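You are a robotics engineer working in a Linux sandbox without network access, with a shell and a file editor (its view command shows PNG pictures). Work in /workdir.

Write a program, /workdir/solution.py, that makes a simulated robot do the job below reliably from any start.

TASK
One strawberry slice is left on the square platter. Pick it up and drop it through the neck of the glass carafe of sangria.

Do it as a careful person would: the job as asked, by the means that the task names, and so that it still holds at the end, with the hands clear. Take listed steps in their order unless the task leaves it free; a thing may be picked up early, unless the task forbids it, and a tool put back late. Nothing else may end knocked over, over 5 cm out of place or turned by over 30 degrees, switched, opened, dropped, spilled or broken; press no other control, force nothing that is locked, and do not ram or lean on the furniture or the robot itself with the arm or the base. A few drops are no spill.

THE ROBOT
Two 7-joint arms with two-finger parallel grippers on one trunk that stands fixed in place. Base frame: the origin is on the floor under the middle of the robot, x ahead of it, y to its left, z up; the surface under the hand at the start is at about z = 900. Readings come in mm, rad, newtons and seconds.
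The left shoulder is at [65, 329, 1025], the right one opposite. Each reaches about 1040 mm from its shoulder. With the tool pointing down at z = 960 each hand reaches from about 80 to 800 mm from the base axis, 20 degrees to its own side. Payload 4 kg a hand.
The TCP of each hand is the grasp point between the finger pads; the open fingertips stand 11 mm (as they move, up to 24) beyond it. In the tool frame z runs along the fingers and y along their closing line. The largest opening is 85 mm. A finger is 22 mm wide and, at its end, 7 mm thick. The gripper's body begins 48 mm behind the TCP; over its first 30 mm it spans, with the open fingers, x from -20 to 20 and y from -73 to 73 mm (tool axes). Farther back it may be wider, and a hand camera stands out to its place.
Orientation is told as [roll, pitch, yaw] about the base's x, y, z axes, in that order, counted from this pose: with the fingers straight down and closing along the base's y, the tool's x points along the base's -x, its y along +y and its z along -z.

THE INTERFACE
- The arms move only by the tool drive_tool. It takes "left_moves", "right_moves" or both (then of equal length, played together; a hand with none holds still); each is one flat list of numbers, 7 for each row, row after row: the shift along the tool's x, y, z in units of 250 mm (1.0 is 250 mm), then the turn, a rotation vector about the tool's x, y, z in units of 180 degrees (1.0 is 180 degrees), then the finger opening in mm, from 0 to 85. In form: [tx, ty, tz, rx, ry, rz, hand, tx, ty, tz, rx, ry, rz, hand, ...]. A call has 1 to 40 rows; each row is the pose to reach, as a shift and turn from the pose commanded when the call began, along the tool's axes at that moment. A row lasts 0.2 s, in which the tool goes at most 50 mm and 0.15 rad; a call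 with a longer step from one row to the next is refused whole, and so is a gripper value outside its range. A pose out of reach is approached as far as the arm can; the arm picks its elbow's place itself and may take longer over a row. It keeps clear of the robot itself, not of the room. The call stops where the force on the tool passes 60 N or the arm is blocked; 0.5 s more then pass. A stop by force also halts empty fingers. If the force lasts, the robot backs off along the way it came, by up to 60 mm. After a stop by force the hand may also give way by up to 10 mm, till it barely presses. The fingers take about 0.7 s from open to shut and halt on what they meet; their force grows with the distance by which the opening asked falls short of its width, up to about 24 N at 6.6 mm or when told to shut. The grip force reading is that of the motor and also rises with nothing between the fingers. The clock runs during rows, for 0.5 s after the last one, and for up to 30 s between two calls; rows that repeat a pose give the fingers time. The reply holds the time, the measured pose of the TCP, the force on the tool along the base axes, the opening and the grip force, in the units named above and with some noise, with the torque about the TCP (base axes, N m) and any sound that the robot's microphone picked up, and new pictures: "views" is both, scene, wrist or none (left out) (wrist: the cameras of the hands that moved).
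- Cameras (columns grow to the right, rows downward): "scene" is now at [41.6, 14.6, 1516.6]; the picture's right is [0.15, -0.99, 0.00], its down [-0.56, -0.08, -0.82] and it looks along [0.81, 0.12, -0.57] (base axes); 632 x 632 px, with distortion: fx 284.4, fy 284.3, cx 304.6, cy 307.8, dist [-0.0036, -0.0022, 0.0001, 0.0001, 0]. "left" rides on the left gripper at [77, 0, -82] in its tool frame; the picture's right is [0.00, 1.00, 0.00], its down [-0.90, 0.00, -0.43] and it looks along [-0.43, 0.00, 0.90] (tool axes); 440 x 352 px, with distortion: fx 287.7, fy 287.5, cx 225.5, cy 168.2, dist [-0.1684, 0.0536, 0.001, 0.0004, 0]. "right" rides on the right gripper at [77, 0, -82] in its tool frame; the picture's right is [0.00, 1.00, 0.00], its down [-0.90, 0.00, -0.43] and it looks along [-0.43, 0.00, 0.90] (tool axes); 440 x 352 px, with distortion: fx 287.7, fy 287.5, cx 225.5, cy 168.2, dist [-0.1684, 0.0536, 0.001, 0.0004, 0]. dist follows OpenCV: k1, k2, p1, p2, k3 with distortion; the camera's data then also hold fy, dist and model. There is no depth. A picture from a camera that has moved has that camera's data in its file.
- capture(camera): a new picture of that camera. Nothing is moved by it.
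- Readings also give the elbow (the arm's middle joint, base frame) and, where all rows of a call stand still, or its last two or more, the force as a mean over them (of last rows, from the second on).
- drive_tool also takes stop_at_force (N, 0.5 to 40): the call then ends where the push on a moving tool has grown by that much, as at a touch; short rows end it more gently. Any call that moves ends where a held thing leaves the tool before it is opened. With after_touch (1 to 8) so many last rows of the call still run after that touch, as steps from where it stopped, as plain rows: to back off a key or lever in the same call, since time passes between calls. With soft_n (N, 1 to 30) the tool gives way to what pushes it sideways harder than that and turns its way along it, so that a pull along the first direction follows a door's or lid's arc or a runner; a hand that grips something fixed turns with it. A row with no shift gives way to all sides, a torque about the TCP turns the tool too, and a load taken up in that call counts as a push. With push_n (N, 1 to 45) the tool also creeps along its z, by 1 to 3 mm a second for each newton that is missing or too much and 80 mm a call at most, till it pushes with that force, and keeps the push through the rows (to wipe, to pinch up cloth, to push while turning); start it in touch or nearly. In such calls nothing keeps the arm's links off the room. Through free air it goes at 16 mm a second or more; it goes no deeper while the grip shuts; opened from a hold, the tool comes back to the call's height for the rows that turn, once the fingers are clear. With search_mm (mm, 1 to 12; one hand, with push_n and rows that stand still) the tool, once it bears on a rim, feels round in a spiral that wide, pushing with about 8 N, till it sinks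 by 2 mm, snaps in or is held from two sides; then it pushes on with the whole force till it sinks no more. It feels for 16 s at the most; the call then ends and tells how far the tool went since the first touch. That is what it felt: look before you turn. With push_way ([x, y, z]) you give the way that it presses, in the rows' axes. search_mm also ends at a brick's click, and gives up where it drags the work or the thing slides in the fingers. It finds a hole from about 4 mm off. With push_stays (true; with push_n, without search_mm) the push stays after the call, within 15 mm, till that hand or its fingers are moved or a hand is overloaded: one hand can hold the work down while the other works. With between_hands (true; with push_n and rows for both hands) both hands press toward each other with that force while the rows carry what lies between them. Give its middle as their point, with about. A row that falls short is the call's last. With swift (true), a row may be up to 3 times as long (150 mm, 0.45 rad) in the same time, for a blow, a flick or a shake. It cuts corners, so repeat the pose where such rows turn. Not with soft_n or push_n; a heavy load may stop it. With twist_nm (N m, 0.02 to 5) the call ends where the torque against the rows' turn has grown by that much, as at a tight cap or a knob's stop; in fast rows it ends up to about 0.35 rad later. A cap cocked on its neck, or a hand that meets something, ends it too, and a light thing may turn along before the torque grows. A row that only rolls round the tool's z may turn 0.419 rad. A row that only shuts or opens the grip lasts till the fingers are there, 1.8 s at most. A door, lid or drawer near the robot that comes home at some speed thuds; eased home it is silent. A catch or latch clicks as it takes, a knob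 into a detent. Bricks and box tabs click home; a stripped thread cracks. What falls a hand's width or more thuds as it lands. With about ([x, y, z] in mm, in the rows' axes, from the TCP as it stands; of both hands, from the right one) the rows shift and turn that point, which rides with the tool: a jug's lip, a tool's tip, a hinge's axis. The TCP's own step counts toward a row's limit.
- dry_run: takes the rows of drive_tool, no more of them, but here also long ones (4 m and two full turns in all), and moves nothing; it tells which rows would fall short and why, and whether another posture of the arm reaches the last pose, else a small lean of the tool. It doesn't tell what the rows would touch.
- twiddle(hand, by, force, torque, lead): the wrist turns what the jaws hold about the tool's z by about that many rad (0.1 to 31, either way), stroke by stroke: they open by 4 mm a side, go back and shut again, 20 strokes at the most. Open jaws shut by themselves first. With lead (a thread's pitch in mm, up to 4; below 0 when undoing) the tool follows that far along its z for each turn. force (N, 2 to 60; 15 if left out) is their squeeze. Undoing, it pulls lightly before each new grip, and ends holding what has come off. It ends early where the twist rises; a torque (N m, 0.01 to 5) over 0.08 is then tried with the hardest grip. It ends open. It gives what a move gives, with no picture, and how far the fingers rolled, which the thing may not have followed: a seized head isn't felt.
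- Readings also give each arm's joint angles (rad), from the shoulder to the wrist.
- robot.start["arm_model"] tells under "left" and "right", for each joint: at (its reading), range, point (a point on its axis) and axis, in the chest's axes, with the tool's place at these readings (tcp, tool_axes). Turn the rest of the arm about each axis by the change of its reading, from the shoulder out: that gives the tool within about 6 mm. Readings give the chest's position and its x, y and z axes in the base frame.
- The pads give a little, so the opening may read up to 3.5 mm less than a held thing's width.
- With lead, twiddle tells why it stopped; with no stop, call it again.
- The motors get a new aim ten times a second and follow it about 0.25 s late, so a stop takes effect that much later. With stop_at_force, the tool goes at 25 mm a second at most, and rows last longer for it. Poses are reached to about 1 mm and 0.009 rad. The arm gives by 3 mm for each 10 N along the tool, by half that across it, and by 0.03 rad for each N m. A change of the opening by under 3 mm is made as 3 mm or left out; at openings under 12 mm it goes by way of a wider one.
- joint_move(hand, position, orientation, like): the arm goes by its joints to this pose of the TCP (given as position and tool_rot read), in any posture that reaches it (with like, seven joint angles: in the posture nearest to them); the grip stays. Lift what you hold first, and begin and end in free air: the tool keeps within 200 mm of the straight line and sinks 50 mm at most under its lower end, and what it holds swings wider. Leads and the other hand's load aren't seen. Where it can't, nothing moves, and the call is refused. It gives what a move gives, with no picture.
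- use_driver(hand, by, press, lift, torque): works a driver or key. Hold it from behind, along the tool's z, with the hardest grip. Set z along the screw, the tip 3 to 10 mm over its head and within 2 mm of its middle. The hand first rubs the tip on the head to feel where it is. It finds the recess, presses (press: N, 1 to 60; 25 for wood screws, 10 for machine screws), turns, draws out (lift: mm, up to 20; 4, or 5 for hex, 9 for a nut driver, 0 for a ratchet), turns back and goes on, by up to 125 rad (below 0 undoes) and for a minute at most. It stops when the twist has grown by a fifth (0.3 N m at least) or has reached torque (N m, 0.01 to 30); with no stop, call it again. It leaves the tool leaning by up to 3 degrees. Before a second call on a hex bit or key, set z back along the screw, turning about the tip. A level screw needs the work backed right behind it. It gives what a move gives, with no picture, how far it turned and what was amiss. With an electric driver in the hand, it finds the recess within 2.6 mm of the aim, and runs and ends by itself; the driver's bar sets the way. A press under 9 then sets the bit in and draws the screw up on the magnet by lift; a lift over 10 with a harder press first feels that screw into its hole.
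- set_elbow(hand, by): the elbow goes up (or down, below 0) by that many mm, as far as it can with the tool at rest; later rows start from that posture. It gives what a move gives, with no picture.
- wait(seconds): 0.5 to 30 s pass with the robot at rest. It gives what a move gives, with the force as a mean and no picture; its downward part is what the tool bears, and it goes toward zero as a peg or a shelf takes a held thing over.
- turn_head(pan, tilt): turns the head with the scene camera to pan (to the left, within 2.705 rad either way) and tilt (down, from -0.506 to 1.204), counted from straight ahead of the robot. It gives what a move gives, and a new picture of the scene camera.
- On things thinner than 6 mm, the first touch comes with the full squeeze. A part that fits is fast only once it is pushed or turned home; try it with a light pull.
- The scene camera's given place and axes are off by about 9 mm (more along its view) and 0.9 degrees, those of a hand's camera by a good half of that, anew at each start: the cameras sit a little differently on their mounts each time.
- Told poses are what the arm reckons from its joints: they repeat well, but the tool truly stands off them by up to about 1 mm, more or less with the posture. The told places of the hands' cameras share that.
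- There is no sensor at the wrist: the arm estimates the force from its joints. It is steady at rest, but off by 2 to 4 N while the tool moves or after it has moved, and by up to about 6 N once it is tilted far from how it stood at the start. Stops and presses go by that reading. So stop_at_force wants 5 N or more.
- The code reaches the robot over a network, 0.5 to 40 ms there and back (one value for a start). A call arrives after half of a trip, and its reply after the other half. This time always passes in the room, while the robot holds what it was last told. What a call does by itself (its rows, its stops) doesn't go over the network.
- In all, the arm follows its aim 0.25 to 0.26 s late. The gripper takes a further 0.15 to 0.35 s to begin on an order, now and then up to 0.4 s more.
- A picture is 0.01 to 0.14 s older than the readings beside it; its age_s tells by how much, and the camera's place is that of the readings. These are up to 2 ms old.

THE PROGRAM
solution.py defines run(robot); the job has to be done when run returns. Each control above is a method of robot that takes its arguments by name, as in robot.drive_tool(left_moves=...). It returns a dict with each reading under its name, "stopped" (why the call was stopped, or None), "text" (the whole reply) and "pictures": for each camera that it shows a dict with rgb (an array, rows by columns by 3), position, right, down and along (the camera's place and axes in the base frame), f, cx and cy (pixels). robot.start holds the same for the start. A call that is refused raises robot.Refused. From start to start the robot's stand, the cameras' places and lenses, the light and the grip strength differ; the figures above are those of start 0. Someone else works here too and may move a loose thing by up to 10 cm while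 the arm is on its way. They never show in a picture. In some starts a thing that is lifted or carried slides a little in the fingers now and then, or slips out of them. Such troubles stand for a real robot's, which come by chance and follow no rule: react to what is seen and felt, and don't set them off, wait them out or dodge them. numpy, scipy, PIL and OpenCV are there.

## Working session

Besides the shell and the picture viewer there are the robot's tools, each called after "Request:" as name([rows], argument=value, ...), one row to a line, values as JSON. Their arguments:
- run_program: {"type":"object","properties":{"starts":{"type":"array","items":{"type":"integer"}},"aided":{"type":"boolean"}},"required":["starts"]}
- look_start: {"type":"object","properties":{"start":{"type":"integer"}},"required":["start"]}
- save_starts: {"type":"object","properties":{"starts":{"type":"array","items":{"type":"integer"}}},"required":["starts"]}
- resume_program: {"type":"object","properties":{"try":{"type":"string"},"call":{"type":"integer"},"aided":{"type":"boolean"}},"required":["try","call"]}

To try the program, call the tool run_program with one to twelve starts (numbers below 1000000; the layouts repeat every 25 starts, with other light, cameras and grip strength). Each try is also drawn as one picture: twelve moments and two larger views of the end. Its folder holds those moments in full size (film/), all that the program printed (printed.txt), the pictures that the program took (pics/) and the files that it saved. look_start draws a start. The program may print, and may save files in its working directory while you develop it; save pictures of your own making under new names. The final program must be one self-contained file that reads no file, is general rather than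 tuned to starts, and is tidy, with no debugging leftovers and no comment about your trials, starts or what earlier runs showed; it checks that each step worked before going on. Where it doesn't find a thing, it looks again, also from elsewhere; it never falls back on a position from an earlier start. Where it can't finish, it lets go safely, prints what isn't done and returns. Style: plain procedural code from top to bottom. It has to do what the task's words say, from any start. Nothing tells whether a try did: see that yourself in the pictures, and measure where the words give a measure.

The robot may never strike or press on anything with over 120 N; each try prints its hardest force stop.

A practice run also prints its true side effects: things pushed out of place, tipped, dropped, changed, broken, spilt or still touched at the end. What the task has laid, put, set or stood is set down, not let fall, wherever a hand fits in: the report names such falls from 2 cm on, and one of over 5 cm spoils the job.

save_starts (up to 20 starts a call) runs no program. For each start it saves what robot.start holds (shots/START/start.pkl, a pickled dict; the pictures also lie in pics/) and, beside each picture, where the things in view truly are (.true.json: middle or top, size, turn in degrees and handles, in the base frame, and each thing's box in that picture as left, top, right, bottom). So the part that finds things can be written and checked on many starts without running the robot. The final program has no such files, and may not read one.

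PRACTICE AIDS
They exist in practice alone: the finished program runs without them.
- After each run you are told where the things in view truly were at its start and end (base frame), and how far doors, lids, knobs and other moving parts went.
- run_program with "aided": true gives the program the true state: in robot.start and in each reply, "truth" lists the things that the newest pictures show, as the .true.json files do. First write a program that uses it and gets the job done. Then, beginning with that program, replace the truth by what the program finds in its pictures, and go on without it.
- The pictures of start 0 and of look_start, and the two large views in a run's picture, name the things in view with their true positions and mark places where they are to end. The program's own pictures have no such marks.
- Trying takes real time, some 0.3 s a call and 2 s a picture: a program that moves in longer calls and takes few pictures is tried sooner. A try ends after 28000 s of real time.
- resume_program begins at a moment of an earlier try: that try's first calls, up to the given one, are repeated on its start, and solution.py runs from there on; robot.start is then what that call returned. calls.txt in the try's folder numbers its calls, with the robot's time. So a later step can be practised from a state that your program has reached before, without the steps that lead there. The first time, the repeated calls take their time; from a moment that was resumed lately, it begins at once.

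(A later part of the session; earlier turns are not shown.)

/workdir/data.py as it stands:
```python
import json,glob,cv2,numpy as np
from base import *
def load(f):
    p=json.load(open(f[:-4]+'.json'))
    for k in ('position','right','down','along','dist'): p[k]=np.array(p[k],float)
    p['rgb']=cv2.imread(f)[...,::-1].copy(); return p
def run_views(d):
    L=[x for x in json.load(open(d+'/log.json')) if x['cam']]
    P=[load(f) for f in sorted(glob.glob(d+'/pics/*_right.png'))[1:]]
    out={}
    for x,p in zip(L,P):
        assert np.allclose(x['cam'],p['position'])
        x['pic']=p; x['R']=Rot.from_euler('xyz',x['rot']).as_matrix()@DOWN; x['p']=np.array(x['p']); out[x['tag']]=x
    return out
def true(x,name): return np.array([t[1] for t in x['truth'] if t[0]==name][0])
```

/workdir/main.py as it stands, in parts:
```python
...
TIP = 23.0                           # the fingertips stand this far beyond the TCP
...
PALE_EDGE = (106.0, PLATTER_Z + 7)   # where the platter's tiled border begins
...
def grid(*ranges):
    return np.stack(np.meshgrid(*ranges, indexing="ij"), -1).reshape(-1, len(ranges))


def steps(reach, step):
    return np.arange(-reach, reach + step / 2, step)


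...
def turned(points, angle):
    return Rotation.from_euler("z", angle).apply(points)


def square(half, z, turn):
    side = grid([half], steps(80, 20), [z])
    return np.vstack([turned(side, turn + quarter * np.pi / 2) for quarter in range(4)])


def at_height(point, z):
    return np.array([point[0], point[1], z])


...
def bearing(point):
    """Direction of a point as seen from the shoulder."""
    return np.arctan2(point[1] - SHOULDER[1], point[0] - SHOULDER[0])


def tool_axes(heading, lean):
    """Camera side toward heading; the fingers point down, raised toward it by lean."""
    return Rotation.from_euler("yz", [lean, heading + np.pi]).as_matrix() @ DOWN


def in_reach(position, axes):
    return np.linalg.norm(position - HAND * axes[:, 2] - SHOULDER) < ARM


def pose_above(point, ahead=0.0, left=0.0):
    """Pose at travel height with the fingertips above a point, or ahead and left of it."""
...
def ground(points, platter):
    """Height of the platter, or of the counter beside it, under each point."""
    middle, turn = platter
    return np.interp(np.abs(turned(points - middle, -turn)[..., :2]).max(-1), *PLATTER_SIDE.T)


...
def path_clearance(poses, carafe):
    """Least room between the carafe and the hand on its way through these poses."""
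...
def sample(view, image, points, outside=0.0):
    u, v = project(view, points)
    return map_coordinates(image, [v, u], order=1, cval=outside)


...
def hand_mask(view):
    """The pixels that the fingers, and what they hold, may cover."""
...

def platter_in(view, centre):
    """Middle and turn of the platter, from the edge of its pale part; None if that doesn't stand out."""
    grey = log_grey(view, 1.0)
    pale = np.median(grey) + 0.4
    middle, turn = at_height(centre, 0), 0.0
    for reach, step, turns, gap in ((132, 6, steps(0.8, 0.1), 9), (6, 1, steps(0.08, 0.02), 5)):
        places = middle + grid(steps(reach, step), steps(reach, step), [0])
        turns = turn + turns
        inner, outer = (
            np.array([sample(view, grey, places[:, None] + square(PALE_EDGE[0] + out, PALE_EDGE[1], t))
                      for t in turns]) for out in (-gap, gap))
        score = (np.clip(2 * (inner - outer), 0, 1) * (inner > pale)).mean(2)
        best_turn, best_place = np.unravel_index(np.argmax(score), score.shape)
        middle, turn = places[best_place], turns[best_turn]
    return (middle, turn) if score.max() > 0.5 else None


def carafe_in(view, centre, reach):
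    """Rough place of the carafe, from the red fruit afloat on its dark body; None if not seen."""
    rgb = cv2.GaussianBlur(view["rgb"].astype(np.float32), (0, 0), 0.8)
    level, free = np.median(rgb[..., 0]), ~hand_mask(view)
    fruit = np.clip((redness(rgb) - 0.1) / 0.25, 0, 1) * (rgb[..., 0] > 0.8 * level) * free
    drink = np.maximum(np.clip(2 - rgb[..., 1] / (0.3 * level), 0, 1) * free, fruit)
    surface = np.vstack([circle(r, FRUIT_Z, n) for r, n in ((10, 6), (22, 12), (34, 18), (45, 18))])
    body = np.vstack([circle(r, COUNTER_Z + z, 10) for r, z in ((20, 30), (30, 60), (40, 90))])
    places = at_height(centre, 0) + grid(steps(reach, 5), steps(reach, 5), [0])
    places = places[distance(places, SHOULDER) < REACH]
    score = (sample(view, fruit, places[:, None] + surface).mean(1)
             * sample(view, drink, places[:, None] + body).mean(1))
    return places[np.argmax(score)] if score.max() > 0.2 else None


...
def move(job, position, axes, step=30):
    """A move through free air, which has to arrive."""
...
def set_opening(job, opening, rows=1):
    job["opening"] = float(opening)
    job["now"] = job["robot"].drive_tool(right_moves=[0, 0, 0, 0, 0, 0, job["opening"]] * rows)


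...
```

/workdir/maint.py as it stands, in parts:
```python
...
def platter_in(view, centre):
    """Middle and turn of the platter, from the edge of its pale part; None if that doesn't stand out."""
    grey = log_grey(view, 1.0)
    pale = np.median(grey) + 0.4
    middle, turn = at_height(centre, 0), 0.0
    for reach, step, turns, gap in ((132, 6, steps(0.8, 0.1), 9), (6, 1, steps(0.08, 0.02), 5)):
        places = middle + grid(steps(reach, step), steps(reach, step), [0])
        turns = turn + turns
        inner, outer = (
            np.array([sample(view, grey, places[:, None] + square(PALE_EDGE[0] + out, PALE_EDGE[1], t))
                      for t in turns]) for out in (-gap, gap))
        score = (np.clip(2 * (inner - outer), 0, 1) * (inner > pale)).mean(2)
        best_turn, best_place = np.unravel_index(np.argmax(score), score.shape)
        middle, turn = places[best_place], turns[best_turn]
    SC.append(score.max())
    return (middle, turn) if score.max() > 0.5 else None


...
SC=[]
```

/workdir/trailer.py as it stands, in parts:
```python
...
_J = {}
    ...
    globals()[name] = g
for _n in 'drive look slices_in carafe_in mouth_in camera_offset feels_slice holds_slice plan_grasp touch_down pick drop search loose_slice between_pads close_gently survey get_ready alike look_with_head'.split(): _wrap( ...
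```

View /workdir/m.png

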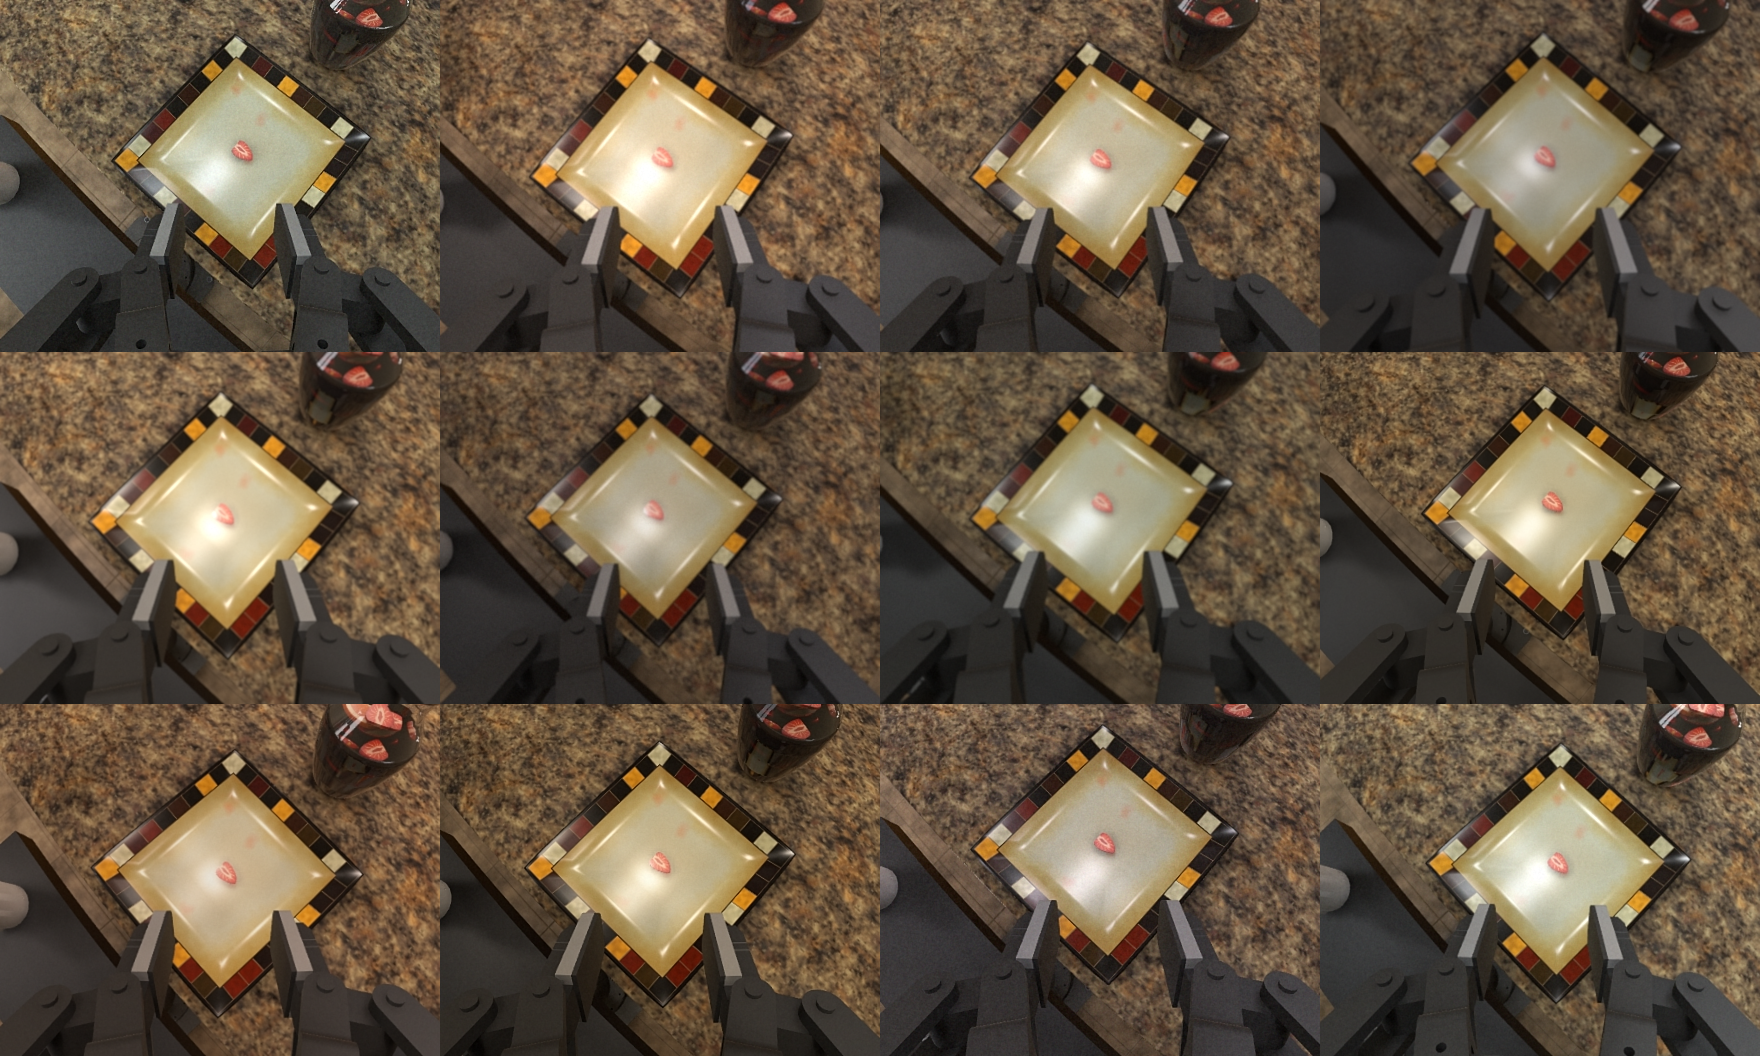

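```bash
cd /workdir && python3 - <<'E'
import re
s=open('main.py').read()
a=s.index('def platter_in'); b=s.index('def carafe_in')
new='''def platter_in(view, centre):
    """Middle and turn of the platter, from the edge of its pale part; None if that doesn't stand out."""
    green = cv2.GaussianBlur(view["rgb"][..., 1].astype(np.float32), (0, 0), 1.0)
    pale = np.clip(2 * green / np.median(green) - 2.2, 0, 1) * ~hand_mask(view)
    half, z = PALE_EDGE
    middle, turn = at_height(centre, 0), 0.0
    for reach, step, turns, gap in ((132, 6, steps(0.8, 0.1), 10), (8, 1, steps(0.1, 0.02), 4)):
        places = middle + grid(steps(reach, step), steps(reach, step), [0])
        turns = turn + turns
        inner, outer = (
            np.array([sample(view, pale, places[:, None] + square(half + out, z, t)) for t in turns])
            for out in (-gap, gap))
        score = (inner * (1 - outer / 2)).mean(2)
        best_turn, best_place = np.unravel_index(np.argmax(score), score.shape)
        middle, turn = places[best_place], turns[best_turn]
    return (middle, turn) if score.max() > 0.55 else None


'''
s=s[:a]+new+s[b:]
open('main.py','w').write(s)
t=s.replace("    return (middle, turn) if score.max()","    SC.append(score.max())\n    return (middle, turn) if score.max()")+"\nSC=[]\n"
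open('maint.py','w').write(t)
E
python3 tplat.py
```

```text
240 129 err pct [ 5.9  9.2 15.3] turn 0.04000000000000026 time 0.40249257584412895
[ 0  9 26 53 19 20 53 40 20  0]
[(0.7, [15.32, -0.0], '020_start42/pics/008_right.png'), (0.58, [14.54, -0.02], '020_start42/pics/108_right.png')]
first views 33 [0.66 0.67 0.69 0.71 0.72 0.76 0.8  0.81 0.82 0.83 0.84]
```

```bash
cd /workdir && cat summ.py && cat > inject3.py <<'E'


_drop = drop
def drop(job):
    if _J.get('put'):
        return _drop(job)
    _J['put'] = True
    rng = np.random.default_rng(int(job['robot'].start['pictures']['scene']['f'] * 1000) + SEED)
    middle = at_height(job['slice'], 0)
    spot = middle + turned([rng.uniform(*DIST), rng.uniform(-90, 90), 0], rng.integers(4) * np.pi / 2)
    head = bearing(spot) + rng.uniform(-1.5, 1.5)
    print('put at', np.round(spot - middle), round(head, 2))
    axes = tool_axes(head, 0.0)
    z = ground(spot, (middle, 0.0)) + 18 + TIP
    if not in_reach(at_height(spot, z + 70), axes) or path_clearance([pose_above(spot), (at_height(spot, z + 70), axes), (at_height(spot, z), axes)], job['carafe']) < 10:
        axes = tool_axes(bearing(spot), 0.5)
    place = at_height(spot, z - TIP) - axes @ job['hold']
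    move(job, *pose_above(spot))
    move(job, place - 70 * axes[:, 2], axes)
    move(job, place, axes, step=10)
    set_opening(job, job['opening'] + 14, rows=4)
    job['holding'] = False
    move(job, place - 70 * axes[:, 2], axes)
    move(job, *pose_above(spot))
    return False
E
sed -i "s/for _n in 'drive look /for _n in 'drive look platter_in /" trailer.py
(cat main.py trailer.py inject3.py; echo "SEED=1; DIST=(70,120)") > solution.py; python3 -c "import solution"; rm -f trace.txt
```

```text
import sys,glob,re
for d in sorted(glob.glob('runs/'+sys.argv[1]+'_*'),key=lambda s:int(s.split('start')[1])):
    try: T=open(d+'/trace.txt').read()
    except: print(d,'no trace'); continue
    f=lambda p: re.findall(p,T)
    print(d[5:],'picks',''.join(x[0] for x in f(r'pick\(\) -> (\w+)')),'drops',''.join(x[0] for x in f(r' drop\(\) -> (\w+)')),
      f(r'feels_slice\(\) -> True w (\S+ \S+)'),'lean',f(r'plan_grasp\(\) -> \[\S+,(\S+)\]')[2::3],
      'alike',f(r' c=(\S+)'),'mouth',len(f('mouth_in')),'None',len(f(r'mouth_in.*None')),'t',T.strip().split('\n')[-1].split()[0], open(d+'/printed.txt').read().strip().replace('\n',' | ')[:150])
```

Request:
run_program(starts=[30,31,32,33,34,35,36,37,38,39,40,41], aided=true)

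```text
start 30: the program ran to its end; ended at 180 s after 145 calls; force stops 0; side effects: none; picture: runs/024_start30/film.png
truly, at the start (base frame, mm): strawberry slice middle [420.0, -2.0, 911.0], turned -90.0 degrees; sangria carafe middle [660.0, 0.0, 1009.0], turned -90.0 degrees; red wine bottle middle [604.0, 320.0, 1049.0], turned -102.0 degrees; brandy cap middle [725.0, -274.0, 1126.0], turned -137.0 degrees; brandy bottle middle [725.0, -274.0, 1017.0], turned -137.0 degrees; wooden spoon middle [552.0, 600.0, 908.0], turned 92.0 degrees; square platter middle [420.0, 0.0, 914.0], turned -90.0 degrees
truly, at the end (base frame, mm): strawberry slice middle [346.0, -80.0, 913.0], turned -82.0 degrees; sangria carafe middle [660.0, 0.0, 1009.0], turned -90.0 degrees; strawberry slice middle [657.0, 1.0, 1043.0], turned 28.0 degrees; strawberry slice middle [665.0, -7.0, 1036.0], turned 118.0 degrees; orange slice middle [658.0, 10.0, 1029.0], turned -52.0 degrees; strawberry slice middle [623.0, -23.0, 1023.0], turned 157.0 degrees; apple wedge middle [693.0, 12.0, 1012.0], turned 46.0 degrees; red wine bottle middle [604.0, 320.0, 1049.0], turned -102.0 degrees; brandy cap middle [725.0, -274.0, 1126.0], turned -137.0 degrees; square platter middle [420.0, 0.0, 914.0], turned -90.0 degrees; wooden spoon middle [552.0, 600.0, 908.0], turned 92.0 degrees; brandy bottle middle [725.0, -274.0, 1017.0], turned -137.0 degrees
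truly, parts that move: serving drawer slides from 0 (shut) to 400 (open) mm: 0 at the start, 0 to 0 on the way, 0 at the end
put at [-73. -80.   0.] 1.66
Not done: the slice was not seen to go into the carafe, as the slice lies too far off, or too close to the carafe, to be picked up.

start 31: the program ran to its end; ended at 177 s after 146 calls; force stops 0; side effects: none; picture: runs/024_start31/film.png
truly, at the start (base frame, mm): strawberry slice middle [420.0, 48.0, 911.0], turned -90.0 degrees; sangria carafe middle [660.0, 50.0, 1009.0], turned -90.0 degrees; red wine bottle middle [604.0, 370.0, 1049.0], turned -102.0 degrees; square platter middle [420.0, 50.0, 914.0], turned -90.0 degrees; brandy cap middle [725.0, -224.0, 1126.0], turned -137.0 degrees; brandy bottle middle [725.0, -224.0, 1017.0], turned -137.0 degrees; wooden spoon middle [552.0, 650.0, 908.0], turned 92.0 degrees; serving drawer middle [476.0, 115.0, 761.0], slid to 0.0 (shut 0.0, open 400.0)
truly, at the end (base frame, mm): strawberry slice middle [421.0, -38.0, 915.0], turned -105.0 degrees; sangria carafe middle [660.0, 50.0, 1009.0], turned -90.0 degrees; brandy cap middle [725.0, -224.0, 1126.0], turned -137.0 degrees; red wine bottle middle [604.0, 370.0, 1049.0], turned -102.0 degrees; strawberry slice middle [657.0, 51.0, 1043.0], turned 28.0 degrees; orange slice middle [658.0, 60.0, 1029.0], turned -52.0 degrees; brandy bottle middle [725.0, -224.0, 1017.0], turned -137.0 degrees; square platter middle [420.0, 50.0, 914.0], turned -90.0 degrees; strawberry slice middle [662.0, 84.0, 1021.0], turned -87.0 degrees; wooden spoon middle [552.0, 650.0, 908.0], turned 92.0 degrees; serving drawer middle [476.0, 115.0, 761.0], slid to 0.0 (shut 0.0, open 400.0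)
truly, parts that move: serving drawer slides from 0 (shut) to 400 (open) mm: 0 at the start, 0 to 0 on the way, 0 at the end
put at [  3. -89.   0.] 1.31
Not done: the slice was not seen to go into the carafe, as the slice is not to be seen on the platter or the counter.

start 32: the program ran to its end; ended at 268 s after 222 calls; force stops 0; side effects: none; picture: runs/024_start32/film.png
truly, at the start (base frame, mm): strawberry slice middle [420.0, -52.0, 911.0], turned -90.0 degrees; sangria carafe middle [660.0, -50.0, 1009.0], turned -90.0 degrees; red wine bottle middle [604.0, 270.0, 1049.0], turned -102.0 degrees; brandy cap middle [725.0, -324.0, 1126.0], turned -137.0 degrees; square platter middle [420.0, -50.0, 914.0], turned -90.0 degrees; wooden spoon middle [552.0, 550.0, 908.0], turned 92.0 degrees; brandy bottle middle [725.0, -324.0, 1017.0], turned -137.0 degrees; apple wedge middle [700.0, 510.0, 911.0], turned 0.0 degrees; orange slice middle [664.0, 567.0, 909.0], turned 75.0 degrees; garnish dish middle [700.0, 550.0, 916.0], turned -90.0 degrees
truly, at the end (base frame, mm): strawberry slice middle [388.0, 27.0, 911.0], turned 158.0 degrees; sangria carafe middle [660.0, -50.0, 1009.0], turned -90.0 degrees; strawberry slice middle [657.0, -49.0, 1043.0], turned 28.0 degrees; strawberry slice middle [665.0, -57.0, 1036.0], turned 118.0 degrees; orange slice middle [658.0, -40.0, 1029.0], turned -52.0 degrees; strawberry slice middle [623.0, -73.0, 1023.0], turned 157.0 degrees; apple wedge middle [693.0, -38.0, 1012.0], turned 46.0 degrees; red wine bottle middle [604.0, 270.0, 1049.0], turned -102.0 degrees; brandy cap middle [725.0, -324.0, 1126.0], turned -137.0 degrees; wooden spoon middle [552.0, 550.0, 908.0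], turned 92.0 degrees; square platter middle [420.0, -50.0, 914.0], turned -90.0 degrees; brandy bottle middle [725.0, -324.0, 1017.0], turned -137.0 degrees; apple wedge middle [700.0, 510.0, 911.0], turned 0.0 degrees; orange slice middle [664.0, 567.0, 909.0], turned 75.0 degrees; garnish dish middle [700.0, 550.0, 916.0], turned -90.0 degrees
truly, parts that move: serving drawer slides from 0 (shut) to 400 (open) mm: 0 at the start, 0 to 0 on the way, 0 at the end
put at [-28.  74.   0.] -0.46
Not done: the slice was not seen to go into the carafe, as the slice lies too far off, or too close to the carafe, to be picked up.

start 33: the program ran to its end; ended at 184 s after 139 calls; force stops 0; side effects: none; picture: runs/024_start33/film.png
truly, at the start (base frame, mm): strawberry slice middle [420.0, -2.0, 911.0], turned -90.0 degrees; sangria carafe middle [660.0, 0.0, 1009.0], turned -90.0 degrees; red wine bottle middle [604.0, 320.0, 1049.0], turned -102.0 degrees; brandy cap middle [725.0, -274.0, 1126.0], turned -137.0 degrees; brandy bottle middle [725.0, -274.0, 1017.0], turned -137.0 degrees; wooden spoon middle [552.0, 600.0, 908.0], turned 92.0 degrees; square platter middle [420.0, 0.0, 914.0], turned -90.0 degrees
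truly, at the end (base frame, mm): strawberry slice middle [323.0, 26.0, 916.0], turned -127.0 degrees; sangria carafe middle [660.0, 0.0, 1009.0], turned -90.0 degrees; brandy cap middle [725.0, -274.0, 1126.0], turned -137.0 degrees; red wine bottle middle [604.0, 320.0, 1049.0], turned -102.0 degrees; brandy bottle middle [725.0, -274.0, 1017.0], turned -137.0 degrees; strawberry slice middle [662.0, 34.0, 1021.0], turned -87.0 degrees; wooden spoon middle [552.0, 600.0, 908.0], turned 92.0 degrees; square platter middle [420.0, 0.0, 914.0], turned -90.0 degrees
truly, parts that move: serving drawer slides from 0 (shut) to 400 (open) mm: 0 at the start, 0 to 0 on the way, 0 at the end; corkscrew worm turns from 0 (shut) to 90 (open) degrees: -0 at the start, -0 to -0 on the way, -0 at the end
put at [-118.   27.    0.] 1.03
Not done: the slice was not seen to go into the carafe, as the slice is not to be seen on the platter or the counter.

start 34: the program ran to its end; ended at 282 s after 242 calls; force stops 0; side effects: none; picture: runs/024_start34/film.png
truly, at the start (base frame, mm): strawberry slice middle [420.0, 48.0, 911.0], turned -90.0 degrees; sangria carafe middle [660.0, 50.0, 1009.0], turned -90.0 degrees; red wine bottle middle [604.0, 370.0, 1049.0], turned -102.0 degrees; square platter middle [420.0, 50.0, 914.0], turned -90.0 degrees; brandy cap middle [725.0, -224.0, 1126.0], turned -137.0 degrees; brandy bottle middle [725.0, -224.0, 1017.0], turned -137.0 degrees; wooden spoon middle [552.0, 650.0, 908.0], turned 92.0 degrees; serving drawer middle [476.0, 115.0, 761.0], slid to 0.0 (shut 0.0, open 400.0)
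truly, at the end (base frame, mm): strawberry slice middle [660.0, 46.0, 1051.0], turned -119.0 degrees; sangria carafe middle [660.0, 50.0, 1009.0], turned -90.0 degrees; strawberry slice middle [657.0, 51.0, 1043.0], turned 28.0 degrees; strawberry slice middle [665.0, 43.0, 1036.0], turned 118.0 degrees; orange slice middle [658.0, 60.0, 1029.0], turned -52.0 degrees; strawberry slice middle [662.0, 84.0, 1021.0], turned -87.0 degrees; apple wedge middle [693.0, 62.0, 1012.0], turned 46.0 degrees; red wine bottle middle [604.0, 370.0, 1049.0], turned -102.0 degrees; brandy cap middle [725.0, -224.0, 1126.0], turned -137.0 degrees; square platter middle [420.0, 50.0, 914.0], turned -90.0 degrees; brandy bottle middle [725.0, -224.0, 1017.0], turned -137.0 degrees; wooden spoon middle [552.0, 650.0, 908.0], turned 92.0 degrees; serving drawer middle [476.0, 115.0, 761.0], slid to 0.0 (shut 0.0, open 400.0)
truly, parts that move: serving drawer slides from 0 (shut) to 400 (open) mm: 0 at the start, 0 to 0 on the way, 0 at the end; corkscrew lever turns from 0 (shut) to 130 (open) degrees: 0 at the start, 0 to 0 on the way, 0 at the end
put at [114.  20.   0.] 1.15
Done: the slice is in the carafe.

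start 35: the program ran to its end; ended at 250 s after 217 calls; force stops 0; side effects: none; picture: runs/024_start35/film.png
truly, at the start (base frame, mm): strawberry slice middle [420.0, -52.0, 911.0], turned -90.0 degrees; sangria carafe middle [660.0, -50.0, 1009.0], turned -90.0 degrees; red wine bottle middle [604.0, 270.0, 1049.0], turned -102.0 degrees; brandy cap middle [725.0, -324.0, 1126.0], turned -137.0 degrees; square platter middle [420.0, -50.0, 914.0], turned -90.0 degrees; wooden spoon middle [552.0, 550.0, 908.0], turned 92.0 degrees; brandy bottle middle [725.0, -324.0, 1017.0], turned -137.0 degrees; apple wedge middle [700.0, 510.0, 911.0], turned 0.0 degrees; orange slice middle [664.0, 567.0, 909.0], turned 75.0 degrees; garnish dish middle [700.0, 550.0, 916.0], turned -90.0 degrees
truly, at the end (base frame, mm): strawberry slice middle [659.0, -54.0, 1051.0], turned -134.0 degrees; sangria carafe middle [660.0, -50.0, 1009.0], turned -90.0 degrees; strawberry slice middle [657.0, -49.0, 1043.0], turned 28.0 degrees; strawberry slice middle [665.0, -57.0, 1036.0], turned 118.0 degrees; orange slice middle [659.0, -40.0, 1029.0], turned -52.0 degrees; strawberry slice middle [662.0, -16.0, 1021.0], turned -87.0 degrees; red wine bottle middle [604.0, 270.0, 1049.0], turned -102.0 degrees; brandy cap middle [725.0, -324.0, 1126.0], turned -137.0 degrees; square platter middle [420.0, -50.0, 914.0], turned -90.0 degrees; brandy bottle middle [725.0, -324.0, 1017.0], turned -137.0 degrees; wooden spoon middle [552.0, 550.0, 908.0], turned 92.0 degrees; apple wedge middle [700.0, 510.0, 911.0], turned 0.0 degrees; orange slice middle [664.0, 567.0, 909.0], turned 75.0 degrees; garnish dish middle [700.0, 550.0, 916.0], turned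 -90.0 degrees; serving drawer middle [476.0, 15.0, 761.0], slid to 0.0 (shut 0.0, open 400.0)
truly, parts that move: serving drawer slides from 0 (shut) to 400 (open) mm: 0 at the start, 0 to 0 on the way, 0 at the end
put at [ 90. -59.   0.] -0.97
Done: the slice is in the carafe.

start 36: the program ran to its end; ended at 271 s after 226 calls; force stops 0; side effects: none; picture: runs/024_start36/film.png
truly, at the start (base frame, mm): strawberry slice middle [420.0, -2.0, 911.0], turned -90.0 degrees; sangria carafe middle [660.0, 0.0, 1009.0], turned -90.0 degrees; red wine bottle middle [604.0, 320.0, 1049.0], turned -102.0 degrees; brandy cap middle [725.0, -274.0, 1126.0], turned -137.0 degrees; brandy bottle middle [725.0, -274.0, 1017.0], turned -137.0 degrees; wooden spoon middle [552.0, 600.0, 908.0], turned 92.0 degrees; square platter middle [420.0, 0.0, 914.0], turned -90.0 degrees
truly, at the end (base frame, mm): strawberry slice middle [421.0, 74.0, 911.0], turned 171.0 degrees; sangria carafe middle [660.0, 0.0, 1009.0], turned -90.0 degrees; square platter middle [420.0, 0.0, 914.0], turned -90.0 degrees; serving drawer middle [476.0, 65.0, 761.0], slid to 0.0 (shut 0.0, open 400.0); red wine bottle middle [604.0, 320.0, 1049.0], turned -102.0 degrees; wooden spoon middle [552.0, 600.0, 908.0], turned 92.0 degrees; brandy bottle middle [725.0, -274.0, 1017.0], turned -137.0 degrees
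truly, parts that move: serving drawer slides from 0 (shut) to 400 (open) mm: 0 at the start, 0 to 0 on the way, 0 at the end
put at [-16.  80.   0.] -0.4
Not done: the slice was not seen to go into the carafe, as the slice can't be brought over the carafe's neck.

start 37: the program ran to its end; ended at 175 s after 150 calls; force stops 0; side effects: none; picture: runs/024_start37/film.png
truly, at the start (base frame, mm): strawberry slice middle [420.0, 48.0, 911.0], turned -90.0 degrees; sangria carafe middle [660.0, 50.0, 1009.0], turned -90.0 degrees; red wine bottle middle [604.0, 370.0, 1049.0], turned -102.0 degrees; square platter middle [420.0, 50.0, 914.0], turned -90.0 degrees; brandy cap middle [725.0, -224.0, 1126.0], turned -137.0 degrees; brandy bottle middle [725.0, -224.0, 1017.0], turned -137.0 degrees; wooden spoon middle [552.0, 650.0, 908.0], turned 92.0 degrees; serving drawer middle [476.0, 115.0, 761.0], slid to 0.0 (shut 0.0, open 400.0)
truly, at the end (base frame, mm): strawberry slice middle [656.0, 51.0, 1050.0], turned -162.0 degrees; sangria carafe middle [660.0, 50.0, 1009.0], turned -90.0 degrees; strawberry slice middle [657.0, 51.0, 1043.0], turned 28.0 degrees; strawberry slice middle [665.0, 43.0, 1036.0], turned 118.0 degrees; orange slice middle [658.0, 60.0, 1029.0], turned -52.0 degrees; strawberry slice middle [662.0, 84.0, 1021.0], turned -87.0 degrees; apple wedge middle [693.0, 62.0, 1012.0], turned 46.0 degrees; red wine bottle middle [604.0, 370.0, 1049.0], turned -102.0 degrees; brandy cap middle [725.0, -224.0, 1126.0], turned -137.0 degrees; square platter middle [420.0, 50.0, 914.0], turned -90.0 degrees; brandy bottle middle [725.0, -224.0, 1017.0], turned -137.0 degrees; wooden spoon middle [552.0, 650.0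, 908.0], turned 92.0 degrees; serving drawer middle [476.0, 115.0, 761.0], slid to 0.0 (shut 0.0, open 400.0)
truly, parts that move: serving drawer slides from 0 (shut) to 400 (open) mm: 0 at the start, 0 to 0 on the way, 0 at the end
put at [ 38. -90.   0.] 1.02
Done: the slice is in the carafe.

start 38: the program ran to its end; ended at 257 s after 220 calls; force stops 0; side effects: none; picture: runs/024_start38/film.png
truly, at the start (base frame, mm): strawberry slice middle [420.0, -52.0, 911.0], turned -90.0 degrees; sangria carafe middle [660.0, -50.0, 1009.0], turned -90.0 degrees; red wine bottle middle [604.0, 270.0, 1049.0], turned -102.0 degrees; brandy cap middle [725.0, -324.0, 1126.0], turned -137.0 degrees; square platter middle [420.0, -50.0, 914.0], turned -90.0 degrees; wooden spoon middle [552.0, 550.0, 908.0], turned 92.0 degrees; brandy bottle middle [725.0, -324.0, 1017.0], turned -137.0 degrees; apple wedge middle [700.0, 510.0, 911.0], turned 0.0 degrees; orange slice middle [664.0, 567.0, 909.0], turned 75.0 degrees; garnish dish middle [700.0, 550.0, 916.0], turned -90.0 degrees
truly, at the end (base frame, mm): strawberry slice middle [664.0, -43.0, 1050.0], turned 103.0 degrees; sangria carafe middle [660.0, -50.0, 1009.0], turned -90.0 degrees; strawberry slice middle [657.0, -49.0, 1043.0], turned 28.0 degrees; strawberry slice middle [665.0, -57.0, 1036.0], turned 118.0 degrees; orange slice middle [658.0, -40.0, 1029.0], turned -52.0 degrees; strawberry slice middle [662.0, -15.0, 1021.0], turned -87.0 degrees; red wine bottle middle [604.0, 270.0, 1049.0], turned -102.0 degrees; brandy cap middle [725.0, -324.0, 1126.0], turned -137.0 degrees; square platter middle [420.0, -50.0, 914.0], turned -90.0 degrees; brandy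 bottle middle [725.0, -324.0, 1017.0], turned -137.0 degrees; wooden spoon middle [552.0, 550.0, 908.0], turned 92.0 degrees; apple wedge middle [700.0, 510.0, 911.0], turned 0.0 degrees; orange slice middle [664.0, 567.0, 909.0], turned 75.0 degrees; garnish dish middle [700.0, 550.0, 916.0], turned -90.0 degrees; serving drawer middle [476.0, 15.0, 761.0], slid to 0.0 (shut 0.0, open 400.0)
truly, parts that move: serving drawer slides from 0 (shut) to 400 (open) mm: 0 at the start, 0 to 0 on the way, 0 at the end
put at [-12.  82.   0.] -0.16
Done: the slice is in the carafe.

start 39: the program ran to its end; ended at 366 s after 322 calls; force stops 0; side effects: none; picture: runs/024_start39/film.png
truly, at the start (base frame, mm): strawberry slice middle [420.0, -2.0, 911.0], turned -90.0 degrees; sangria carafe middle [660.0, 0.0, 1009.0], turned -90.0 degrees; red wine bottle middle [604.0, 320.0, 1049.0], turned -102.0 degrees; brandy cap middle [725.0, -274.0, 1126.0], turned -137.0 degrees; brandy bottle middle [725.0, -274.0, 1017.0], turned -137.0 degrees; wooden spoon middle [552.0, 600.0, 908.0], turned 92.0 degrees; square platter middle [420.0, 0.0, 914.0], turned -90.0 degrees
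truly, at the end (base frame, mm): strawberry slice middle [665.0, 6.0, 1050.0], turned 31.0 degrees; sangria carafe middle [660.0, 0.0, 1009.0], turned -90.0 degrees; strawberry slice middle [657.0, 2.0, 1043.0], turned 28.0 degrees; strawberry slice middle [665.0, -7.0, 1036.0], turned 117.0 degrees; orange slice middle [658.0, 10.0, 1029.0], turned -52.0 degrees; strawberry slice middle [662.0, 34.0, 1021.0], turned -87.0 degrees; apple wedge middle [693.0, 12.0, 1012.0], turned 46.0 degrees; red wine bottle middle [604.0, 320.0, 1049.0], turned -102.0 degrees; brandy cap middle [725.0, -274.0, 1126.0], turned -137.0 degrees; square platter middle [420.0, 0.0, 914.0], turned -90.0 degrees; brandy bottle middle [725.0, -274.0, 1017.0], turned -137.0 degrees; wooden spoon middle [552.0, 600.0, 908.0], turned 92.0 degrees
truly, parts that move: serving drawer slides from 0 (shut) to 400 (open) mm: 0 at the start, 0 to 0 on the way, 0 at the end
put at [103. -16.   0.] 1.74
Done: the slice is in the carafe.

start 40: the program ran to its end; ended at 750 s after 680 calls; force stops 0; side effects: none; picture: runs/024_start40/film.png
truly, at the start (base frame, mm): strawberry slice middle [420.0, 48.0, 911.0], turned -90.0 degrees; sangria carafe middle [660.0, 50.0, 1009.0], turned -90.0 degrees; red wine bottle middle [604.0, 370.0, 1049.0], turned -102.0 degrees; square platter middle [420.0, 50.0, 914.0], turned -90.0 degrees; brandy cap middle [725.0, -224.0, 1126.0], turned -137.0 degrees; brandy bottle middle [725.0, -224.0, 1017.0], turned -137.0 degrees; wooden spoon middle [552.0, 650.0, 908.0], turned 92.0 degrees; serving drawer middle [476.0, 115.0, 761.0], slid to 0.0 (shut 0.0, open 400.0)
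truly, at the end (base frame, mm): strawberry slice middle [657.0, 54.0, 1050.0], turned 162.0 degrees; sangria carafe middle [660.0, 50.0, 1009.0], turned -90.0 degrees; strawberry slice middle [657.0, 51.0, 1043.0], turned 27.0 degrees; strawberry slice middle [665.0, 43.0, 1036.0], turned 117.0 degrees; orange slice middle [658.0, 60.0, 1029.0], turned -52.0 degrees; strawberry slice middle [662.0, 84.0, 1021.0], turned -87.0 degrees; apple wedge middle [693.0, 62.0, 1012.0], turned 46.0 degrees; red wine bottle middle [604.0, 370.0, 1049.0], turned -102.0 degrees; brandy cap middle [725.0, -224.0, 1126.0], turned -137.0 degrees; square platter middle [420.0, 50.0, 914.0], turned -90.0 degrees; brandy bottle middle [725.0, -224.0, 1017.0], turned -137.0 degrees; wooden spoon middle [552.0, 650.0, 908.0], turned 92.0 degrees; serving drawer middle [476.0, 115.0, 761.0], slid to 0.0 (shut 0.0, open 400.0)
truly, parts that move: serving drawer slides from 0 (shut) to 400 (open) mm: 0 at the start, 0 to 0 on the way, 0 at the end
put at [-32. 111.   0.] 0.66
Done: the slice is in the carafe.

start 41: the program ran to its end; ended at 216 s after 184 calls; force stops 0; side effects: none; picture: runs/024_start41/film.png
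truly, at the start (base frame, mm): strawberry slice middle [420.0, -52.0, 911.0], turned -90.0 degrees; sangria carafe middle [660.0, -50.0, 1009.0], turned -90.0 degrees; red wine bottle middle [604.0, 270.0, 1049.0], turned -102.0 degrees; brandy cap middle [725.0, -324.0, 1126.0], turned -137.0 degrees; square platter middle [420.0, -50.0, 914.0], turned -90.0 degrees; wooden spoon middle [552.0, 550.0, 908.0], turned 92.0 degrees; brandy bottle middle [725.0, -324.0, 1017.0], turned -137.0 degrees; apple wedge middle [700.0, 510.0, 911.0], turned 0.0 degrees; orange slice middle [664.0, 567.0, 909.0], turned 75.0 degrees; garnish dish middle [700.0, 550.0, 916.0], turned -90.0 degrees
truly, at the end (base frame, mm): strawberry slice middle [667.0, -50.0, 1050.0], turned 120.0 degrees; sangria carafe middle [660.0, -50.0, 1009.0], turned -90.0 degrees; strawberry slice middle [657.0, -48.0, 1043.0], turned 28.0 degrees; strawberry slice middle [665.0, -56.0, 1036.0], turned 118.0 degrees; orange slice middle [659.0, -40.0, 1029.0], turned -52.0 degrees; red wine bottle middle [604.0, 270.0, 1049.0], turned -102.0 degrees; brandy cap middle [725.0, -324.0, 1126.0], turned -137.0 degrees; square platter middle [420.0, -50.0, 914.0], turned -90.0 degrees; brandy bottle middle [725.0, -324.0, 1017.0], turned -137.0 degrees; wooden spoon middle [552.0, 550.0, 908.0], turned 92.0 degrees; apple wedge middle [700.0, 510.0, 911.0], turned 0.0 degrees; orange slice middle [664.0, 567.0, 909.0], turned 75.0 degrees; garnish dish middle [700.0, 550.0, 916.0], turned -90.0 degrees; serving drawer middle [476.0, 15.0, 761.0], slid to 0.0 (shut 0.0, open 400.0)
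truly, parts that move: serving drawer slides from 0 (shut) to 400 (open) mm: 0 at the start, 0 to 0 on the way, 0 at the end
put at [  54. -107.    0.] -0.13
Done: the slice is in the carafe.
```

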